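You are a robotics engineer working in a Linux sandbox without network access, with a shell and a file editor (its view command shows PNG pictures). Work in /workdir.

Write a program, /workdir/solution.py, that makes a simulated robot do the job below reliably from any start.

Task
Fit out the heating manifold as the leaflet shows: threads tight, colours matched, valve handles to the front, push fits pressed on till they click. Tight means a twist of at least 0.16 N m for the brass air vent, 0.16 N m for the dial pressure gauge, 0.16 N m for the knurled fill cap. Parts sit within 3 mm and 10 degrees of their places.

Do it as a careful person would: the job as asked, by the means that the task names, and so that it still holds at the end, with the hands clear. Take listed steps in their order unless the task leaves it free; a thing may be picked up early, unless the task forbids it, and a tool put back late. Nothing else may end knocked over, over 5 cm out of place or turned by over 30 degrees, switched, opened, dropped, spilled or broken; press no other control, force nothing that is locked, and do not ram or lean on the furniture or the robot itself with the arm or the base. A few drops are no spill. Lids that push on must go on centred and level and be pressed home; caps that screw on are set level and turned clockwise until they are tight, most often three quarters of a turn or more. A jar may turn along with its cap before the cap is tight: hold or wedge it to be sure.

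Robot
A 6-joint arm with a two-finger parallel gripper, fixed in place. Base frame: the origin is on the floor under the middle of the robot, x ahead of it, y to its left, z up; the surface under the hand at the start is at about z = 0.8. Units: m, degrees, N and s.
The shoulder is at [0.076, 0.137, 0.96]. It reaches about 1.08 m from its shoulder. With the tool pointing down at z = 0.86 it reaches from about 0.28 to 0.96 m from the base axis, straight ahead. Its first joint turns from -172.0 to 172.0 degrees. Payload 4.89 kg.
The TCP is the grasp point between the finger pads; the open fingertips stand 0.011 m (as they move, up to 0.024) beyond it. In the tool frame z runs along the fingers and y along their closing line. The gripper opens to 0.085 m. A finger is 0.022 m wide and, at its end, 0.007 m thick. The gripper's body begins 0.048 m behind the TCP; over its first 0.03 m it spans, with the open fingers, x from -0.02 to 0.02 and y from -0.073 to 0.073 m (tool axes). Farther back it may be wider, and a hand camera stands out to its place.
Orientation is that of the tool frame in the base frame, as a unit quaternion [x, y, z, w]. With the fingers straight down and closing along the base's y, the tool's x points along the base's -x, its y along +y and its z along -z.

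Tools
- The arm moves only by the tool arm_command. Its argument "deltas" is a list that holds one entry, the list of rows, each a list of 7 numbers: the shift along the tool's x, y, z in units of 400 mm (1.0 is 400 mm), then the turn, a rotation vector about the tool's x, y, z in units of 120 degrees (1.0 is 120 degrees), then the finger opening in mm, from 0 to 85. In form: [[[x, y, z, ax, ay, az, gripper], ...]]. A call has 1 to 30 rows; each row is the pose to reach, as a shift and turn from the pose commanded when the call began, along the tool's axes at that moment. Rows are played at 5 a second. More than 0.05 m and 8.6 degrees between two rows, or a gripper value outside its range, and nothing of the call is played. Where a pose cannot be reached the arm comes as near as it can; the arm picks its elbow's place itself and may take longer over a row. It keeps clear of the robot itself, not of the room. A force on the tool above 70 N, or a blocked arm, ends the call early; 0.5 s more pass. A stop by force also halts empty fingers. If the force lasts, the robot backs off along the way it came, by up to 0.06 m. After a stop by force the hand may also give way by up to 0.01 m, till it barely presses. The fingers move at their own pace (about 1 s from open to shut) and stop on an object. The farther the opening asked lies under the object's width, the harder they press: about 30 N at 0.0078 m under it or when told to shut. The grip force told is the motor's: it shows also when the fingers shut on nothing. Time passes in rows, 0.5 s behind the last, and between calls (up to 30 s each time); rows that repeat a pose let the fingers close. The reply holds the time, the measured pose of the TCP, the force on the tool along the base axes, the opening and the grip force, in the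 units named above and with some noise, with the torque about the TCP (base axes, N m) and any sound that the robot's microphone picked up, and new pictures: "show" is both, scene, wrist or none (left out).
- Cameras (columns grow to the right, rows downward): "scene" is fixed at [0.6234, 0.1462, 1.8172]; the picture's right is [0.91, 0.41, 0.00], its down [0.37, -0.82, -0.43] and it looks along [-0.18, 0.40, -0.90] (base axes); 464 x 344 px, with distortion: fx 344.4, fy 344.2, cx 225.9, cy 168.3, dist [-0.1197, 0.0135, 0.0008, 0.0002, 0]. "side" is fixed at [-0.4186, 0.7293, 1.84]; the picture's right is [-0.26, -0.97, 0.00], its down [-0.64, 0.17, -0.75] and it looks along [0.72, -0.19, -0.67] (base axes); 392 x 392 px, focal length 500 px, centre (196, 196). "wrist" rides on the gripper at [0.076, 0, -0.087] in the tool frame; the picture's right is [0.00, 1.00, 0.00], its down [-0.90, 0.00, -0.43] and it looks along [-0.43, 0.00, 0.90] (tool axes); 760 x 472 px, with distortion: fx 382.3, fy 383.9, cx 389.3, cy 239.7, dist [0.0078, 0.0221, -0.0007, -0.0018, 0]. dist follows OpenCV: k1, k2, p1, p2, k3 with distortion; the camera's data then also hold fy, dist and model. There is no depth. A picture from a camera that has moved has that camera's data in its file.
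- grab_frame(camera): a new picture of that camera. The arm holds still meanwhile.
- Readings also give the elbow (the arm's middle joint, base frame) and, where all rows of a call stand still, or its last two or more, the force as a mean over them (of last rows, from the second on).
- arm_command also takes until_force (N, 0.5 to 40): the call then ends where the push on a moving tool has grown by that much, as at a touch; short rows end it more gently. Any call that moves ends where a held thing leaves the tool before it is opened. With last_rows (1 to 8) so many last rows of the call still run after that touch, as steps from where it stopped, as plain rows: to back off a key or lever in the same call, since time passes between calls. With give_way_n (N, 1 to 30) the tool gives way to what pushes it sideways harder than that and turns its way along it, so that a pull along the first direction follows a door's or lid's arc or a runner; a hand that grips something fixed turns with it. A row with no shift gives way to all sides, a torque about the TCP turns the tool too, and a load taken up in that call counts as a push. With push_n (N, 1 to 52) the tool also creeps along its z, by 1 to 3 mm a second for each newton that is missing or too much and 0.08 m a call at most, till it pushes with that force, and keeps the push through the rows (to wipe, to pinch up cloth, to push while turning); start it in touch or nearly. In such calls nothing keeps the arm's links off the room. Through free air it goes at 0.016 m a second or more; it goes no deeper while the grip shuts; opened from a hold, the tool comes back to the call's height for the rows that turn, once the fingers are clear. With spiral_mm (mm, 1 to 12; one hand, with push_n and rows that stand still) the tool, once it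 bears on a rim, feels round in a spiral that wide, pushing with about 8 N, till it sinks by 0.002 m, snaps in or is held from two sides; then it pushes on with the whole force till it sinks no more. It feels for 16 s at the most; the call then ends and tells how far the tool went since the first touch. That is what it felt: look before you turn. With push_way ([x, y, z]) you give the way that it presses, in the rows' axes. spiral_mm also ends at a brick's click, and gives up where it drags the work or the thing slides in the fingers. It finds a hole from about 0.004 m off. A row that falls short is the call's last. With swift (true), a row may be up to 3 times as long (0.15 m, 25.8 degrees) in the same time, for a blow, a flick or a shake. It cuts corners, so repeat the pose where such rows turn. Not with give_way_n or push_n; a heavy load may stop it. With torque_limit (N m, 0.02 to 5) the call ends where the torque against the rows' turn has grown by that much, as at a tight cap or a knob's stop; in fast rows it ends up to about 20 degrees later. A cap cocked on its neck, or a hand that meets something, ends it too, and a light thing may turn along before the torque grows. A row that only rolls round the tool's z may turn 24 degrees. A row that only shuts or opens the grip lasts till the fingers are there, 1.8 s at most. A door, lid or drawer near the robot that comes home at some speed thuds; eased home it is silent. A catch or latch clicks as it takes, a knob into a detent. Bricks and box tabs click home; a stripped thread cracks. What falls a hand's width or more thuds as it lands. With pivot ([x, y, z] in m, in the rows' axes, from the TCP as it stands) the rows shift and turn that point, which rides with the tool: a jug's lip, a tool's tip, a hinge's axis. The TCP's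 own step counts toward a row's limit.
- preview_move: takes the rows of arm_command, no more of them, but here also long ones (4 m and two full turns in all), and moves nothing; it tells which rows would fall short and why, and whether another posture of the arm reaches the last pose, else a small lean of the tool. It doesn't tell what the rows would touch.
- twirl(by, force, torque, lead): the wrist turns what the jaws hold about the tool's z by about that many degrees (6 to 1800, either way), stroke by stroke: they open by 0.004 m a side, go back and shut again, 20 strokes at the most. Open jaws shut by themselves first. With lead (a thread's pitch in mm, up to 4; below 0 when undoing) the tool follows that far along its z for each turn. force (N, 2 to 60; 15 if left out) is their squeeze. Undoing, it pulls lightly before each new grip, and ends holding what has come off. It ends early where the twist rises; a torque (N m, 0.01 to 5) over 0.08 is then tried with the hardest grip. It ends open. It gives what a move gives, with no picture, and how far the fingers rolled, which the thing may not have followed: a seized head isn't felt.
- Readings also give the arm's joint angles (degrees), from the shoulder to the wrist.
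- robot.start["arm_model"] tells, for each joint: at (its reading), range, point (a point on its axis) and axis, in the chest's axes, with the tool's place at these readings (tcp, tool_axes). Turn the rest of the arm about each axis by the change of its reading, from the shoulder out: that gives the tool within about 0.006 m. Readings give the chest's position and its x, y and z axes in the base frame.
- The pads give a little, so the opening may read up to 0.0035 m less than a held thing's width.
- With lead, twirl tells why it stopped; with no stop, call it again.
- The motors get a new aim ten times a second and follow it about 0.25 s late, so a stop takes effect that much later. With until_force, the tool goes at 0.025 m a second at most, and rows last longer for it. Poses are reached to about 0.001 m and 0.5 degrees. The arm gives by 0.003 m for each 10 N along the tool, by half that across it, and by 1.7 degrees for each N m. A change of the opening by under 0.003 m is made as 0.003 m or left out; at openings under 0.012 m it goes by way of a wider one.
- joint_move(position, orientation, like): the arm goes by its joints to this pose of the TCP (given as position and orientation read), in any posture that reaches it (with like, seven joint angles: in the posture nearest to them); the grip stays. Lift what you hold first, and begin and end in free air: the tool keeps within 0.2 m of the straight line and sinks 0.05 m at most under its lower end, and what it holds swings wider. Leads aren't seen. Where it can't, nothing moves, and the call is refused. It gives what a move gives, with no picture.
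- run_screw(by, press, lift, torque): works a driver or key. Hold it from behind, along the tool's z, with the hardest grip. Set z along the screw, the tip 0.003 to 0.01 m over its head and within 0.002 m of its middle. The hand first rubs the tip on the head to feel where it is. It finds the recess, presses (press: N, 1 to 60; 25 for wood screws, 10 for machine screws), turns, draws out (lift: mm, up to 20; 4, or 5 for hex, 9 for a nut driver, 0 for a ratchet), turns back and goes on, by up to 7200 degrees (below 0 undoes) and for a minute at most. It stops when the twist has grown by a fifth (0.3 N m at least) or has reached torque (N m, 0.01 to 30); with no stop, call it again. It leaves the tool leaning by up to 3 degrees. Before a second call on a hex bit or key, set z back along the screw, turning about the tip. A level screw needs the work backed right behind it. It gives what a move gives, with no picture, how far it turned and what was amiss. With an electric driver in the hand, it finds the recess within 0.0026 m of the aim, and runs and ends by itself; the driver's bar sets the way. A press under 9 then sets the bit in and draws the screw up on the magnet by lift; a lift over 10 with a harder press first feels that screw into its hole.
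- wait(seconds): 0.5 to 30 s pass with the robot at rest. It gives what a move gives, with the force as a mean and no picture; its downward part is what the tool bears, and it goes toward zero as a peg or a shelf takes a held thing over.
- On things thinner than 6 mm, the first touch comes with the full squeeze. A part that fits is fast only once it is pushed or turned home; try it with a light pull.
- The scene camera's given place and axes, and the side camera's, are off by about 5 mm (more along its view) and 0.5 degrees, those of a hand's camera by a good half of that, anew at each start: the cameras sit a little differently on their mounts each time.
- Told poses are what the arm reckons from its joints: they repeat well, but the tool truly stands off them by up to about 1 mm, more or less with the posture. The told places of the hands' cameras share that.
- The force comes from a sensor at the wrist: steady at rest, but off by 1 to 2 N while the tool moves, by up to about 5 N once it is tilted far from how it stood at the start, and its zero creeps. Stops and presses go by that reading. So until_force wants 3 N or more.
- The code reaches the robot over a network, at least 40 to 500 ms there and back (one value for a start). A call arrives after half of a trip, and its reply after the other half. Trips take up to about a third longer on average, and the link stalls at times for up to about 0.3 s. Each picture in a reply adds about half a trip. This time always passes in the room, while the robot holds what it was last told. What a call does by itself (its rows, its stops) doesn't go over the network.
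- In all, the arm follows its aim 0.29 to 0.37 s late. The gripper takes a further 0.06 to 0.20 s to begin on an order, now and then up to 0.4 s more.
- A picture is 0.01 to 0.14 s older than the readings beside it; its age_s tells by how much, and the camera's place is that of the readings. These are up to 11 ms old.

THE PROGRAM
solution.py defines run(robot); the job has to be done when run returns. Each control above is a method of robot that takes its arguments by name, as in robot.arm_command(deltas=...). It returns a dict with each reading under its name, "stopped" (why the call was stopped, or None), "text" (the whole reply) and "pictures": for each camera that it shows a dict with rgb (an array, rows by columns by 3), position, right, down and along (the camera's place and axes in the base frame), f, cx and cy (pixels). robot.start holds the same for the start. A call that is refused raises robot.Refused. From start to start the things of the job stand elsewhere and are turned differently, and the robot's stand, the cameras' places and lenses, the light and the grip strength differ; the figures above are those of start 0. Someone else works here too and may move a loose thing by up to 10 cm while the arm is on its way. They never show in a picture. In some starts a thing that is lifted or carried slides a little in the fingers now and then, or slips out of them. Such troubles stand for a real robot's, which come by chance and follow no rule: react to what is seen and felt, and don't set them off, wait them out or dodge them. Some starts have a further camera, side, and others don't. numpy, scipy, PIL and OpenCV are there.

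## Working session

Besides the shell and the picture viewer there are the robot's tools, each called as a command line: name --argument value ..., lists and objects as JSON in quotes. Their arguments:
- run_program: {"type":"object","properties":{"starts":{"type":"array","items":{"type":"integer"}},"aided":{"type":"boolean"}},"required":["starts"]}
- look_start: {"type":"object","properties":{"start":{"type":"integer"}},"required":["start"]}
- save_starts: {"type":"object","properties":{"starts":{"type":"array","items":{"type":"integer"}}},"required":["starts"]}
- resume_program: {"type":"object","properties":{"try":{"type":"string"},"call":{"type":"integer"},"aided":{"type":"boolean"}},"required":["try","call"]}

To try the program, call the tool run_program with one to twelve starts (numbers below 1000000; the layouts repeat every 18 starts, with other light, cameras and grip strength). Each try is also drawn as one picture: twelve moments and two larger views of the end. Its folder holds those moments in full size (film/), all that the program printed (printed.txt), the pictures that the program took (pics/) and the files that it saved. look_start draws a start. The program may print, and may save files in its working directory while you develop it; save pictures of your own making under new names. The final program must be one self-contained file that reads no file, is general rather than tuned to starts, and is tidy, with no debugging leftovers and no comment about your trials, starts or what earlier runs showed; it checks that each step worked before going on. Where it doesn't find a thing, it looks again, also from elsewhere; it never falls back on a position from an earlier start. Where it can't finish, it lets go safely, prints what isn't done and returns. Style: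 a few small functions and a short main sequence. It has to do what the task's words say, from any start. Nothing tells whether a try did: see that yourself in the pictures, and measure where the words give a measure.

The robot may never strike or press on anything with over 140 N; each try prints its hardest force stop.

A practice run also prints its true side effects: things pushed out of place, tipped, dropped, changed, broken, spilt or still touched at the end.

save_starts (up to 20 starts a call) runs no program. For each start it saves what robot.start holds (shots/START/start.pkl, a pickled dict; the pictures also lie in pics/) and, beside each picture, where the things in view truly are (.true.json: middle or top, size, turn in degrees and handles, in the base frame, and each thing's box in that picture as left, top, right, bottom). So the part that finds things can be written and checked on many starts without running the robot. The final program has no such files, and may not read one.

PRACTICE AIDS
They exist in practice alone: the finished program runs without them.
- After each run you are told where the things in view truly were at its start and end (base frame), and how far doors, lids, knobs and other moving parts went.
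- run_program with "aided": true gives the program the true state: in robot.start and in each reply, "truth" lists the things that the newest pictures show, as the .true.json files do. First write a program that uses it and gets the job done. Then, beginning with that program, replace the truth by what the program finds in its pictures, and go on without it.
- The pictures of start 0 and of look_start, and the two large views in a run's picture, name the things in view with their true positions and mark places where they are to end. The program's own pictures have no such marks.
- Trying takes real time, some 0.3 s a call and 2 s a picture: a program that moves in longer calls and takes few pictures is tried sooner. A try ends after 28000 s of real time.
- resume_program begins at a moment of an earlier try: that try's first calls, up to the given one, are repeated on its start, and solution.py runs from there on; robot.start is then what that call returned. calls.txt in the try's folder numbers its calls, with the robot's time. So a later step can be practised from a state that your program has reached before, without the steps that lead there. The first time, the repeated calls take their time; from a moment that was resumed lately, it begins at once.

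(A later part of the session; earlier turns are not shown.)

run_program --starts '[160,161,162,165,169,171,172,175]'

```text
start 160: the program ran to its end; ended at 1392 s after 446 calls; force stops 0; side effects: none; picture: runs/026_start160/film.png
truly, at the start (base frame, m): brass air vent middle [0.224, 0.743, 0.825], turned 27.0 degrees; dial pressure gauge middle [0.332, 0.544, 0.833], turned -45.0 degrees; knurled fill cap middle [0.433, 0.43, 0.817], turned -130.0 degrees; red push fit valve middle [0.302, 0.743, 0.839], turned -45.0 degrees; blue push fit valve middle [0.351, 0.793, 0.839], turned -45.0 degrees; yellow push fit valve middle [0.252, 0.694, 0.839], turned -45.0 degrees; red banded pipe tail middle [0.711, 0.421, 0.854], turned -45.0 degrees; blue banded pipe tail middle [0.633, 0.343, 0.854], turned -45.0 degrees; yellow banded pipe tail middle [0.672, 0.382, 0.854], turned -45.0 degrees; white push fit cap middle [0.334, 0.346, 0.813], turned -126.0 degrees; white push fit cap middle [0.499, 0.313, 0.822], turned -71.0 degrees; white push fit cap middle [0.657, 0.281, 0.822], turned -65.0 degrees; heating manifold middle [0.491, 0.562, 0.851], turned -45.0 degrees; manifold kit board middle [0.467, 0.537, 0.819], turned -45.0 degrees
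truly, at the end (base frame, m): brass air vent middle [0.389, 0.665, 0.903], turned -142.0 degrees; dial pressure gauge middle [0.552, 0.501, 0.891], turned 18.0 degrees; knurled fill cap middle [0.593, 0.46, 0.881], turned -175.0 degrees; red push fit valve middle [0.426, 0.62, 0.903], turned -44.0 degrees; blue push fit valve middle [0.466, 0.579, 0.903], turned -45.0 degrees; yellow push fit valve middle [0.507, 0.537, 0.903], turned -44.0 degrees; red banded pipe tail middle [0.43, 0.624, 0.958], turned -49.0 degrees; blue banded pipe tail middle [0.471, 0.583, 0.958], turned -23.0 degrees; yellow banded pipe tail middle [0.511, 0.542, 0.958], turned -23.0 degrees; white push fit cap middle [0.511, 0.542, 0.997], turned -114.0 degrees; white push fit cap middle [0.471, 0.583, 0.996], turned -54.0 degrees; white push fit cap middle [0.43, 0.624, 0.996], turned 49.0 degrees; heating manifold middle [0.491, 0.562, 0.851], turned -45.0 degrees; manifold kit board middle [0.467, 0.538, 0.819], turned -45.0 degrees; manifold leaflet middle [0.646, 0.731, 0.933], turned -45.0 degrees; drill driver chuck middle [0.231, 0.882, 1.007], turned to -0.0 degrees (shut 0.0, open 360.0)
truly, parts that move: drill driver chuck turns from 0 (shut) to 360 (open) degrees: -0 at the start, -0 to -0 on the way, -0 at the end; arbor press ram slides from 0 (shut) to 40 (open) mm: -0 at the start, -0 to -0 on the way, -0 at the end; drill driver trigger slides from 0 (shut) to 8 (open) mm: -0 at the start, -0 to -0 on the way, -0 at the end; drill driver direction switch slides from 0 (shut) to 8 (open) mm: 0 at the start, 0 to 0 on the way, 0 at the end; arbor press lever turns from 0 (shut) to 100 (open) degrees: -0 at the start, -0 to -0 on the way, -0 at the end; glue gun switch turns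 from -8 (shut) to 8 (open) degrees: -8 at the start, -8 to -8 on the way, -8 at the end; smoke detector test button slides from 0 (shut) to 4 (open) mm: -0 at the start, -0 to -0 on the way, -0 at the end; glue gun trigger slides from 0 (shut) to 12 (open) mm: -0 at the start, -0 to -0 on the way, -0 at the end
cap on the yellow tail: it sat askew
The manifold is fitted out.

start 161: the program ran to its end; ended at 1457 s after 557 calls; force stops 0; side effects: none; picture: runs/026_start161/film.png
truly, at the start (base frame, m): brass air vent middle [0.352, 0.862, 0.825], turned 38.0 degrees; dial pressure gauge middle [0.33, 0.6, 0.822], turned 137.0 degrees; knurled fill cap middle [0.494, 0.522, 0.817], turned -48.0 degrees; red push fit valve middle [0.373, 0.814, 0.839], turned -45.0 degrees; blue push fit valve middle [0.422, 0.863, 0.839], turned -45.0 degrees; yellow push fit valve middle [0.323, 0.764, 0.839], turned -45.0 degrees; red banded pipe tail middle [0.781, 0.491, 0.854], turned -45.0 degrees; blue banded pipe tail middle [0.704, 0.414, 0.854], turned -45.0 degrees; yellow banded pipe tail middle [0.742, 0.453, 0.854], turned -45.0 degrees; white push fit cap middle [0.417, 0.418, 0.813], turned -6.0 degrees; white push fit cap middle [0.612, 0.432, 0.822], turned -81.0 degrees; white push fit cap middle [0.588, 0.321, 0.812], turned 127.0 degrees
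truly, at the end (base frame, m): brass air vent middle [0.46, 0.736, 0.903], turned -168.0 degrees; dial pressure gauge middle [0.624, 0.572, 0.891], turned -161.0 degrees; knurled fill cap middle [0.665, 0.531, 0.881], turned -88.0 degrees; red push fit valve middle [0.497, 0.691, 0.903], turned -44.0 degrees; blue push fit valve middle [0.538, 0.65, 0.903], turned -43.0 degrees; yellow push fit valve middle [0.579, 0.609, 0.903], turned -46.0 degrees; red banded pipe tail middle [0.501, 0.696, 0.958], turned -59.0 degrees; blue banded pipe tail middle [0.542, 0.654, 0.958], turned -39.0 degrees; yellow banded pipe tail middle [0.583, 0.614, 0.958], turned -19.0 degrees; white push fit cap middle [0.542, 0.654, 0.996], turned 3.0 degrees; white push fit cap middle [0.501, 0.696, 0.996], turned -28.0 degrees; white push fit cap middle [0.583, 0.614, 0.996], turned 66.0 degrees; heating manifold middle [0.562, 0.634, 0.851], turned -45.0 degrees; manifold kit board middle [0.537, 0.608, 0.819], turned -45.0 degrees; manifold leaflet middle [0.744, 0.762, 0.933], turned -44.0 degrees; arbor press ram middle [0.923, 0.527, 0.99], slid to -0.0 (shut 0.0, open 0.04)
truly, parts that move: drill driver chuck turns from 0 (shut) to 360 (open) degrees: -0 at the start, -0 to -0 on the way, -0 at the end; arbor press ram slides from 0 (shut) to 40 (open) mm: -0 at the start, -0 to -0 on the way, -0 at the end; drill driver trigger slides from 0 (shut) to 8 (open) mm: -0 at the start, -0 to -0 on the way, -0 at the end; drill driver direction switch slides from 0 (shut) to 8 (open) mm: 0 at the start, 0 to 0 on the way, 0 at the end; arbor press lever turns from 0 (shut) to 100 (open) degrees: -0 at the start, -0 to -0 on the way, -0 at the end; glue gun switch turns from -8 (shut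) to 8 (open) degrees: -8 at the start, -8 to -8 on the way, -8 at the end; smoke detector test button slides from 0 (shut) to 4 (open) mm: -0 at the start, -0 to -0 on the way, -0 at the end; glue gun trigger slides from 0 (shut) to 12 (open) mm: -0 at the start, -0 to -0 on the way, -0 at the end
fill cap: it slipped out of the fingers
red valve: it sat askew
The manifold is fitted out.

start 162: the program ran to its end; ended at 1456 s after 511 calls; force stops 0; side effects: none; picture: runs/026_start162/film.png
truly, at the start (base frame, m): brass air vent middle [0.393, 0.853, 0.825], turned -135.0 degrees; dial pressure gauge middle [0.38, 0.672, 0.831], turned 82.0 degrees; knurled fill cap middle [0.592, 0.419, 0.817], turned -166.0 degrees; red push fit valve middle [0.408, 0.779, 0.839], turned -45.0 degrees; blue push fit valve middle [0.457, 0.828, 0.839], turned -45.0 degrees; yellow push fit valve middle [0.359, 0.729, 0.839], turned -45.0 degrees; red banded pipe tail middle [0.817, 0.456, 0.854], turned -45.0 degrees; blue banded pipe tail middle [0.739, 0.378, 0.854], turned -45.0 degrees; yellow banded pipe tail middle [0.778, 0.417, 0.854], turned -45.0 degrees; white push fit cap middle [0.419, 0.367, 0.813], turned -158.0 degrees; white push fit cap middle [0.776, 0.318, 0.822], turned -143.0 degrees; white push fit cap middle [0.722, 0.332, 0.822], turned 134.0 degrees; drill driver chuck middle [0.337, 0.917, 1.007], turned to -0.0 degrees (shut 0.0, open 360.0)
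truly, at the end (base frame, m): brass air vent middle [0.495, 0.7, 0.903], turned -66.0 degrees; dial pressure gauge middle [0.659, 0.536, 0.891], turned -6.0 degrees; knurled fill cap middle [0.7, 0.495, 0.881], turned 157.0 degrees; red push fit valve middle [0.532, 0.654, 0.903], turned -44.0 degrees; blue push fit valve middle [0.573, 0.613, 0.903], turned -44.0 degrees; yellow push fit valve middle [0.613, 0.572, 0.903], turned -45.0 degrees; red banded pipe tail middle [0.536, 0.659, 0.958], turned -88.0 degrees; blue banded pipe tail middle [0.577, 0.618, 0.958], turned -52.0 degrees; yellow banded pipe tail middle [0.618, 0.577, 0.958], turned -28.0 degrees; white push fit cap middle [0.618, 0.577, 0.997], turned -141.0 degrees; white push fit cap middle [0.577, 0.618, 0.996], turned -29.0 degrees; white push fit cap middle [0.536, 0.659, 0.996], turned 173.0 degrees; heating manifold middle [0.597, 0.597, 0.851], turned -45.0 degrees; manifold kit board middle [0.573, 0.573, 0.819], turned -45.0 degrees; manifold leaflet middle [0.766, 0.747, 0.933], turned -46.0 degrees; arbor press ram middle [0.958, 0.491, 0.99], slid to -0.0 (shut 0.0, open 0.04)
truly, parts that move: drill driver chuck turns from 0 (shut) to 360 (open) degrees: -0 at the start, -0 to -0 on the way, -0 at the end; arbor press ram slides from 0 (shut) to 40 (open) mm: -0 at the start, -0 to -0 on the way, -0 at the end; drill driver trigger slides from 0 (shut) to 8 (open) mm: -0 at the start, -0 to -0 on the way, -0 at the end; drill driver direction switch slides from 0 (shut) to 8 (open) mm: 0 at the start, 0 to 0 on the way, 0 at the end; arbor press lever turns from 0 (shut) to 100 (open) degrees: -0 at the start, -0 to -0 on the way, -0 at the end; glue gun switch turns from -8 (shut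) to 8 (open) degrees: -8 at the start, -8 to -8 on the way, -8 at the end; smoke detector test button slides from 0 (shut) to 4 (open) mm: -0 at the start, -0 to -0 on the way, -0 at the end; glue gun trigger slides from 0 (shut) to 12 (open) mm: -0 at the start, -0 to -0 on the way, -0 at the end
cap on the red tail: the arm was stopped on its way
The manifold is fitted out.

start 165: the program ran to its end; ended at 1560 s after 549 calls; force stops 0; side effects: none; picture: runs/026_start165/film.png
truly, at the start (base frame, m): brass air vent middle [0.244, 0.371, 0.816], turned -133.0 degrees; dial pressure gauge middle [0.212, 0.549, 0.822], turned -42.0 degrees; knurled fill cap middle [0.509, 0.396, 0.817], turned -29.0 degrees; red push fit valve middle [0.321, 0.693, 0.822], turned 22.0 degrees; blue push fit valve middle [0.386, 0.757, 0.839], turned -45.0 degrees; yellow push fit valve middle [0.288, 0.658, 0.839], turned -45.0 degrees; red banded pipe tail middle [0.746, 0.386, 0.854], turned -45.0 degrees; blue banded pipe tail middle [0.668, 0.308, 0.854], turned -45.0 degrees; yellow banded pipe tail middle [0.707, 0.347, 0.854], turned -45.0 degrees; white push fit cap middle [0.412, 0.333, 0.813], turned -6.0 degrees; white push fit cap middle [0.574, 0.303, 0.822], turned -45.0 degrees; white push fit cap middle [0.587, 0.245, 0.822], turned -9.0 degrees; oak moulding middle [0.749, 0.128, 0.84], turned -45.0 degrees; green block battery middle [0.757, 0.22, 0.808], turned -45.0 degrees; smoke detector test button middle [0.833, 0.225, 0.834], slid to -0.0 (shut 0.0, open 0.004)
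truly, at the end (base frame, m): brass air vent middle [0.424, 0.63, 0.903], turned 141.0 degrees; dial pressure gauge middle [0.588, 0.466, 0.891], turned -63.0 degrees; knurled fill cap middle [0.629, 0.425, 0.881], turned -64.0 degrees; red push fit valve middle [0.461, 0.585, 0.903], turned -44.0 degrees; blue push fit valve middle [0.502, 0.544, 0.903], turned -45.0 degrees; yellow push fit valve middle [0.543, 0.502, 0.903], turned -44.0 degrees; red banded pipe tail middle [0.465, 0.589, 0.958], turned -65.0 degrees; blue banded pipe tail middle [0.506, 0.548, 0.958], turned -22.0 degrees; yellow banded pipe tail middle [0.547, 0.507, 0.958], turned -25.0 degrees; white push fit cap middle [0.547, 0.507, 0.997], turned 8.0 degrees; white push fit cap middle [0.506, 0.548, 0.996], turned -102.0 degrees; white push fit cap middle [0.465, 0.589, 0.996], turned 83.0 degrees; heating manifold middle [0.526, 0.527, 0.851], turned -45.0 degrees; manifold kit board middle [0.502, 0.502, 0.819], turned -45.0 degrees; manifold leaflet middle [0.716, 0.668, 0.933], turned -45.0 degrees; arbor press ram middle [0.887, 0.421, 0.99], slid to -0.0 (shut 0.0, open 0.04)
truly, parts that move: smoke detector test button slides from 0 (shut) to 4 (open) mm: -0 at the start, -0 to -0 on the way, -0 at the end; drill driver chuck turns from 0 (shut) to 360 (open) degrees: -0 at the start, -0 to -0 on the way, -0 at the end; arbor press ram slides from 0 (shut) to 40 (open) mm: -0 at the start, -0 to -0 on the way, -0 at the end; drill driver battery release button slides from 0 (shut) to 4 (open) mm: -0 at the start, -0 to -0 on the way, -0 at the end; arbor press lever turns from 0 (shut) to 100 (open) degrees: -0 at the start, -0 to -0 on the way, -0 at the end; glue gun switch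 turns from -8 (shut) to 8 (open) degrees: -8 at the start, -8 to -8 on the way, -8 at the end; glue gun trigger slides from 0 (shut) to 12 (open) mm: -0 at the start, -0 to -0 on the way, -0 at the end; drill driver trigger slides from 0 (shut) to 8 (open) mm: -0 at the start, -0 to -0 on the way, -0 at the end
red valve: it did not click
red valve: it sat askew
The manifold is fitted out.

start 169: the program ran to its end; ended at 1319 s after 442 calls; force stops 0; side effects: none; picture: runs/026_start169/film.png
truly, at the start (base frame, m): brass air vent middle [0.354, 0.519, 0.825], turned 65.0 degrees; dial pressure gauge middle [0.368, 0.438, 0.833], turned -45.0 degrees; knurled fill cap middle [0.38, 0.375, 0.817], turned 24.0 degrees; red push fit valve middle [0.337, 0.637, 0.839], turned -45.0 degrees; blue push fit valve middle [0.387, 0.687, 0.839], turned -45.0 degrees; yellow push fit valve middle [0.288, 0.588, 0.839], turned -45.0 degrees; red banded pipe tail middle [0.746, 0.315, 0.854], turned -45.0 degrees; blue banded pipe tail middle [0.668, 0.237, 0.854], turned -45.0 degrees; yellow banded pipe tail middle [0.707, 0.276, 0.854], turned -45.0 degrees; white push fit cap middle [0.513, 0.304, 0.822], turned 130.0 degrees; white push fit cap middle [0.585, 0.226, 0.822], turned 128.0 degrees; white push fit cap middle [0.606, 0.131, 0.822], turned 28.0 degrees; heating manifold middle [0.527, 0.456, 0.851], turned -45.0 degrees; manifold kit board middle [0.502, 0.431, 0.819], turned -45.0 degrees; arbor press ram middle [0.887, 0.35, 0.99], slid to -0.0 (shut 0.0, open 0.04); green block battery middle [0.757, 0.148, 0.808], turned -45.0 degrees
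truly, at the end (base frame, m): brass air vent middle [0.425, 0.559, 0.903], turned -117.0 degrees; dial pressure gauge middle [0.589, 0.395, 0.891], turned 43.0 degrees; knurled fill cap middle [0.63, 0.354, 0.881], turned -55.0 degrees; red push fit valve middle [0.462, 0.514, 0.903], turned -43.0 degrees; blue push fit valve middle [0.503, 0.473, 0.903], turned -43.0 degrees; yellow push fit valve middle [0.544, 0.432, 0.903], turned -43.0 degrees; red banded pipe tail middle [0.466, 0.518, 0.958], turned -26.0 degrees; blue banded pipe tail middle [0.507, 0.477, 0.958], turned -24.0 degrees; yellow banded pipe tail middle [0.548, 0.436, 0.958], turned -35.0 degrees; white push fit cap middle [0.466, 0.518, 0.996], turned -142.0 degrees; white push fit cap middle [0.547, 0.436, 0.997], turned 123.0 degrees; white push fit cap middle [0.507, 0.477, 0.996], turned 88.0 degrees; heating manifold middle [0.527, 0.456, 0.851], turned -45.0 degrees; manifold kit board middle [0.502, 0.432, 0.819], turned -45.0 degrees; manifold leaflet middle [0.679, 0.639, 0.933], turned -44.0 degrees; drill driver chuck middle [0.267, 0.776, 1.007], turned to -0.0 degrees (shut 0.0, open 360.0)
truly, parts that move: arbor press ram slides from 0 (shut) to 40 (open) mm: -0 at the start, -0 to -0 on the way, -0 at the end; drill driver chuck turns from 0 (shut) to 360 (open) degrees: -0 at the start, -0 to -0 on the way, -0 at the end; drill driver battery release button slides from 0 (shut) to 4 (open) mm: -0 at the start, -0 to -0 on the way, -0 at the end; arbor press lever turns from 0 (shut) to 100 (open) degrees: -0 at the start, -0 to -0 on the way, -0 at the end; glue gun switch turns from -8 (shut) to 8 (open) degrees: -8 at the start, -8 to -8 on the way, -8 at the end; smoke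 detector test button slides from 0 (shut) to 4 (open) mm: -0 at the start, -0 to -0 on the way, -0 at the end; glue gun trigger slides from 0 (shut) to 12 (open) mm: -0 at the start, -0 to -0 on the way, -0 at the end; drill driver trigger slides from 0 (shut) to 8 (open) mm: -0 at the start, -0 to -0 on the way, -0 at the end
air vent: the fingers met something on their way in
The manifold is fitted out.

start 171: the program ran to its end; ended at 1273 s after 428 calls; force stops 0; side effects: none; picture: runs/026_start171/film.png
truly, at the start (base frame, m): brass air vent middle [0.09, 0.85, 0.816], turned 98.0 degrees; dial pressure gauge middle [0.276, 0.514, 0.831], turned -86.0 degrees; knurled fill cap middle [0.376, 0.448, 0.817], turned -40.0 degrees; red push fit valve middle [0.231, 0.743, 0.839], turned -45.0 degrees; blue push fit valve middle [0.281, 0.793, 0.839], turned -45.0 degrees; yellow push fit valve middle [0.182, 0.694, 0.839], turned -45.0 degrees; red banded pipe tail middle [0.64, 0.421, 0.854], turned -45.0 degrees; blue banded pipe tail middle [0.562, 0.343, 0.854], turned -45.0 degrees; yellow banded pipe tail middle [0.601, 0.382, 0.854], turned -45.0 degrees; white push fit cap middle [0.366, 0.313, 0.813], turned -171.0 degrees; white push fit cap middle [0.435, 0.274, 0.812], turned 137.0 degrees; white push fit cap middle [0.456, 0.194, 0.813], turned -161.0 degrees; heating manifold middle [0.421, 0.562, 0.851], turned -45.0 degrees; manifold kit board middle [0.396, 0.537, 0.819], turned -45.0 degrees; green block battery middle [0.651, 0.255, 0.808], turned -45.0 degrees; arbor press ram middle [0.781, 0.456, 0.99], slid to -0.0 (shut 0.0, open 0.04)
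truly, at the end (base frame, m): brass air vent middle [0.318, 0.665, 0.903], turned -131.0 degrees; dial pressure gauge middle [0.482, 0.5, 0.891], turned -176.0 degrees; knurled fill cap middle [0.523, 0.459, 0.881], turned -126.0 degrees; red push fit valve middle [0.355, 0.619, 0.903], turned -46.0 degrees; blue push fit valve middle [0.396, 0.578, 0.903], turned -45.0 degrees; yellow push fit valve middle [0.437, 0.537, 0.903], turned -44.0 degrees; red banded pipe tail middle [0.359, 0.624, 0.958], turned -52.0 degrees; blue banded pipe tail middle [0.4, 0.583, 0.958], turned -28.0 degrees; yellow banded pipe tail middle [0.441, 0.542, 0.958], turned -22.0 degrees; white push fit cap middle [0.4, 0.582, 0.997], turned -151.0 degrees; white push fit cap middle [0.441, 0.542, 0.996], turned 56.0 degrees; white push fit cap middle [0.359, 0.624, 0.997], turned -78.0 degrees; heating manifold middle [0.42, 0.562, 0.851], turned -45.0 degrees; manifold kit board middle [0.396, 0.537, 0.819], turned -45.0 degrees; manifold leaflet middle [0.588, 0.731, 0.933], turned -45.0 degrees; arbor press ram middle [0.781, 0.456, 0.99], slid to -0.0 (shut 0.0, open 0.04)
truly, parts that move: arbor press ram slides from 0 (shut) to 40 (open) mm: -0 at the start, -0 to -0 on the way, -0 at the end; drill driver chuck turns from 0 (shut) to 360 (open) degrees: -0 at the start, -0 to -0 on the way, -0 at the end; drill driver trigger slides from 0 (shut) to 8 (open) mm: -0 at the start, -0 to -0 on the way, -0 at the end; drill driver battery release button slides from 0 (shut) to 4 (open) mm: -0 at the start, -0 to -0 on the way, -0 at the end; arbor press lever turns from 0 (shut) to 100 (open) degrees: -0 at the start, -0 to -0 on the way, -0 at the end; glue gun switch turns from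 -8 (shut) to 8 (open) degrees: -8 at the start, -8 to -8 on the way, -8 at the end; smoke detector test button slides from 0 (shut) to 4 (open) mm: -0 at the start, -0 to -0 on the way, -0 at the end; glue gun trigger slides from 0 (shut) to 12 (open) mm: -0 at the start, -0 to -0 on the way, -0 at the end
The manifold is fitted out.

start 172: the program ran to its end; ended at 1451 s after 453 calls; force stops 0; side effects: none; picture: runs/026_start172/film.png
truly, at the start (base frame, m): brass air vent middle [0.166, 0.59, 0.816], turned -149.0 degrees; dial pressure gauge middle [0.274, 0.928, 0.822], turned -131.0 degrees; knurled fill cap middle [0.351, 0.44, 0.808], turned 37.0 degrees; red push fit valve middle [0.302, 0.814, 0.839], turned -45.0 degrees; blue push fit valve middle [0.351, 0.863, 0.839], turned -45.0 degrees; yellow push fit valve middle [0.252, 0.764, 0.839], turned -45.0 degrees; red banded pipe tail middle [0.711, 0.491, 0.854], turned -45.0 degrees; blue banded pipe tail middle [0.633, 0.414, 0.854], turned -45.0 degrees; yellow banded pipe tail middle [0.672, 0.453, 0.854], turned -45.0 degrees; white push fit cap middle [0.423, 0.417, 0.813], turned -51.0 degrees; white push fit cap middle [0.553, 0.431, 0.822], turned -148.0 degrees; white push fit cap middle [0.582, 0.325, 0.822], turned -83.0 degrees
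truly, at the end (base frame, m): brass air vent middle [0.389, 0.736, 0.903], turned -119.0 degrees; dial pressure gauge middle [0.553, 0.571, 0.891], turned 98.0 degrees; knurled fill cap middle [0.594, 0.53, 0.881], turned -15.0 degrees; red push fit valve middle [0.426, 0.69, 0.903], turned -40.0 degrees; blue push fit valve middle [0.467, 0.649, 0.903], turned -45.0 degrees; yellow push fit valve middle [0.508, 0.608, 0.903], turned -44.0 degrees; red banded pipe tail middle [0.43, 0.695, 0.958], turned -6.0 degrees; blue banded pipe tail middle [0.471, 0.654, 0.958], turned -30.0 degrees; yellow banded pipe tail middle [0.512, 0.613, 0.958], turned 63.0 degrees; white push fit cap middle [0.43, 0.695, 0.996], turned -32.0 degrees; white push fit cap middle [0.512, 0.613, 0.996], turned -98.0 degrees; white push fit cap middle [0.471, 0.654, 0.996], turned -55.0 degrees; heating manifold middle [0.491, 0.633, 0.851], turned -45.0 degrees; manifold kit board middle [0.467, 0.608, 0.819], turned -45.0 degrees; manifold leaflet middle [0.669, 0.774, 0.933], turned -46.0 degrees; arbor press ram middle [0.852, 0.527, 0.99], slid to -0.0 (shut 0.0, open 0.04)
truly, parts that move: drill driver chuck turns from 0 (shut) to 360 (open) degrees: -0 at the start, -0 to -0 on the way, -0 at the end; arbor press ram slides from 0 (shut) to 40 (open) mm: -0 at the start, -0 to -0 on the way, -0 at the end; drill driver trigger slides from 0 (shut) to 8 (open) mm: -0 at the start, -0 to -0 on the way, -0 at the end; drill driver battery release button slides from 0 (shut) to 4 (open) mm: -0 at the start, -0 to -0 on the way, -0 at the end; arbor press lever turns from 0 (shut) to 100 (open) degrees: -0 at the start, -0 to -0 on the way, -0 at the end; glue gun switch turns from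 -8 (shut) to 8 (open) degrees: -8 at the start, -8 to -8 on the way, -8 at the end; smoke detector test button slides from 0 (shut) to 4 (open) mm: -0 at the start, -0 to -0 on the way, -0 at the end; glue gun trigger slides from 0 (shut) to 12 (open) mm: -0 at the start, -0 to -0 on the way, -0 at the end
The manifold is fitted out.

start 175: the program ran to its end; ended at 1784 s after 592 calls; force stops 0; side effects: none; picture: runs/026_start175/film.png
truly, at the start (base frame, m): brass air vent middle [0.367, 0.627, 0.825], turned -42.0 degrees; dial pressure gauge middle [0.277, 0.687, 0.831], turned -90.0 degrees; knurled fill cap middle [0.477, 0.334, 0.808], turned 149.0 degrees; red push fit valve middle [0.373, 0.743, 0.839], turned -45.0 degrees; blue push fit valve middle [0.422, 0.793, 0.839], turned -45.0 degrees; yellow push fit valve middle [0.356, 0.693, 0.822], turned 143.0 degrees; red banded pipe tail middle [0.781, 0.421, 0.854], turned -45.0 degrees; blue banded pipe tail middle [0.704, 0.343, 0.854], turned -45.0 degrees; yellow banded pipe tail middle [0.742, 0.382, 0.854], turned -45.0 degrees; white push fit cap middle [0.384, 0.453, 0.813], turned -125.0 degrees; white push fit cap middle [0.554, 0.254, 0.813], turned -96.0 degrees; white push fit cap middle [0.651, 0.31, 0.822], turned 132.0 degrees; heating manifold middle [0.562, 0.562, 0.851], turned -45.0 degrees; manifold kit board middle [0.537, 0.537, 0.819], turned -45.0 degrees
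truly, at the end (base frame, m): brass air vent middle [0.46, 0.665, 0.903], turned -134.0 degrees; dial pressure gauge middle [0.624, 0.501, 0.891], turned -103.0 degrees; knurled fill cap middle [0.665, 0.46, 0.881], turned 81.0 degrees; red push fit valve middle [0.497, 0.62, 0.903], turned -45.0 degrees; blue push fit valve middle [0.538, 0.579, 0.903], turned -43.0 degrees; yellow push fit valve middle [0.579, 0.538, 0.903], turned -44.0 degrees; red banded pipe tail middle [0.501, 0.624, 0.958], turned -101.0 degrees; blue banded pipe tail middle [0.542, 0.583, 0.958], turned -57.0 degrees; yellow banded pipe tail middle [0.583, 0.542, 0.958], turned -33.0 degrees; white push fit cap middle [0.583, 0.542, 0.996], turned -46.0 degrees; white push fit cap middle [0.542, 0.583, 0.997], turned -52.0 degrees; white push fit cap middle [0.501, 0.624, 0.996], turned 127.0 degrees; heating manifold middle [0.563, 0.562, 0.851], turned -45.0 degrees; manifold kit board middle [0.538, 0.538, 0.819], turned -45.0 degrees; manifold leaflet middle [0.746, 0.701, 0.933], turned -45.0 degrees; arbor press ram middle [0.923, 0.456, 0.99], slid to -0.0 (shut 0.0, open 0.04)
truly, parts that move: arbor press ram slides from 0 (shut) to 40 (open) mm: -0 at the start, -0 to -0 on the way, -0 at the end; drill driver chuck turns from 0 (shut) to 360 (open) degrees: -0 at the start, -0 to -0 on the way, -0 at the end; drill driver trigger slides from 0 (shut) to 8 (open) mm: -0 at the start, -0 to -0 on the way, -0 at the end; drill driver direction switch slides from 0 (shut) to 8 (open) mm: 0 at the start, 0 to 0 on the way, 0 at the end; arbor press lever turns from 0 (shut) to 100 (open) degrees: -0 at the start, -0 to -0 on the way, -0 at the end; glue gun switch turns from -8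 (shut) to 8 (open) degrees: -8 at the start, -8 to -8 on the way, -8 at the end; smoke detector test button slides from 0 (shut) to 4 (open) mm: -0 at the start, -0 to -0 on the way, -0 at the end; glue gun trigger slides from 0 (shut) to 12 (open) mm: -0 at the start, -0 to -0 on the way, -0 at the end
air vent: the fingers met something on their way in
air vent: the fingers met something on their way in
air vent: the fingers met something on their way in
air vent: the fingers met something on their way in
air vent: the fingers met something on their way in
yellow valve: it did not click
The manifold is fitted out.
```

```bash
cd /workdir; head -c 600 runs/026_start175/calls.txt; echo; grep -n -E "until_force|stopp" runs/026_start175/calls.txt | head -24 | cut -c1-260; ls runs/026_start175/pics | sed -n '38,75p' | tr '\n' ' '
```

```text
1 8.5 s arm_command
2 10.4 s arm_command
3 13.1 s arm_command
4 15.0 s arm_command
5 17.8 s arm_command
6 18.8 s arm_command
7 21.4 s arm_command
8 22.5 s arm_command
9 26.7 s arm_command
10 27.8 s arm_command
11 30.5 s arm_command
12 31.6 s arm_command
13 34.2 s arm_command
14 35.2 s arm_command
15 40.0 s arm_command
16 42.3 s arm_command
17 43.5 s arm_command
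18 44.8 s arm_command
19 45.9 s arm_command
20 47.3 s arm_command
21 48.3 s arm_command
22 49.9 s arm_command
23 50.9 s arm_command
24 52.5 s arm_command
25 53.6 s arm_command
26 55.3 s arm_command
27 56.4 s arm_command
28 58.0 s arm_co
043_wrist.png 045_wrist.json 045_wrist.png 048_wrist.json 048_wrist.png 050_wrist.json 050_wrist.png 053_wrist.json 053_wrist.png 055_wrist.json 055_wrist.png 058_wrist.json 058_wrist.png 060_wrist.json 060_wrist.png 063_wrist.json 063_wrist.png 065_wrist.json 065_wrist.png 068_wrist.json 068_wrist.png 070_wrist.json 070_wrist.png 073_wrist.json 073_wrist.png 075_wrist.json 075_wrist.png 078_wrist.json 078_wrist.png 080_wrist.json 080_wrist.png 083_wrist.json 083_wrist.png 085_wrist.json 085_wrist.png 087_wrist.json 087_wrist.png 090_wrist.json 
```

View /workdir/runs/026_start175/film.png

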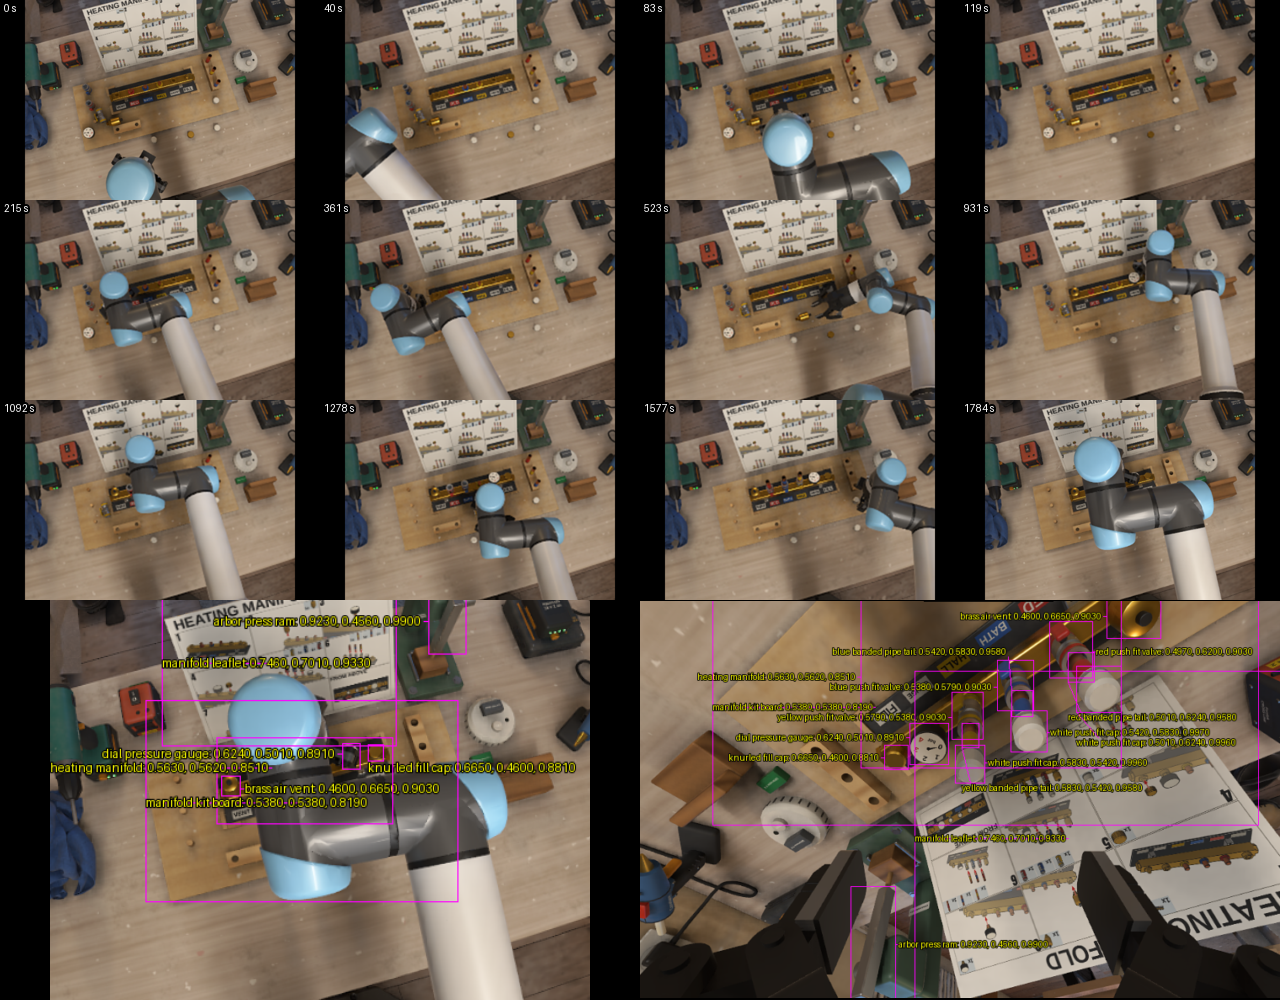

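```bash
cd /workdir; md5sum solution.py dev/final_v2.py; wc -l solution.py; ls runs | tail -12
```

```text
97c80bf6fdea535780abee93fd04d35e  solution.py
97c80bf6fdea535780abee93fd04d35e  dev/final_v2.py
1522 solution.py
025_start148
025_start153
025_start158
025_start159
026_start160
026_start161
026_start162
026_start165
026_start169
026_start171
026_start172
026_start175
```

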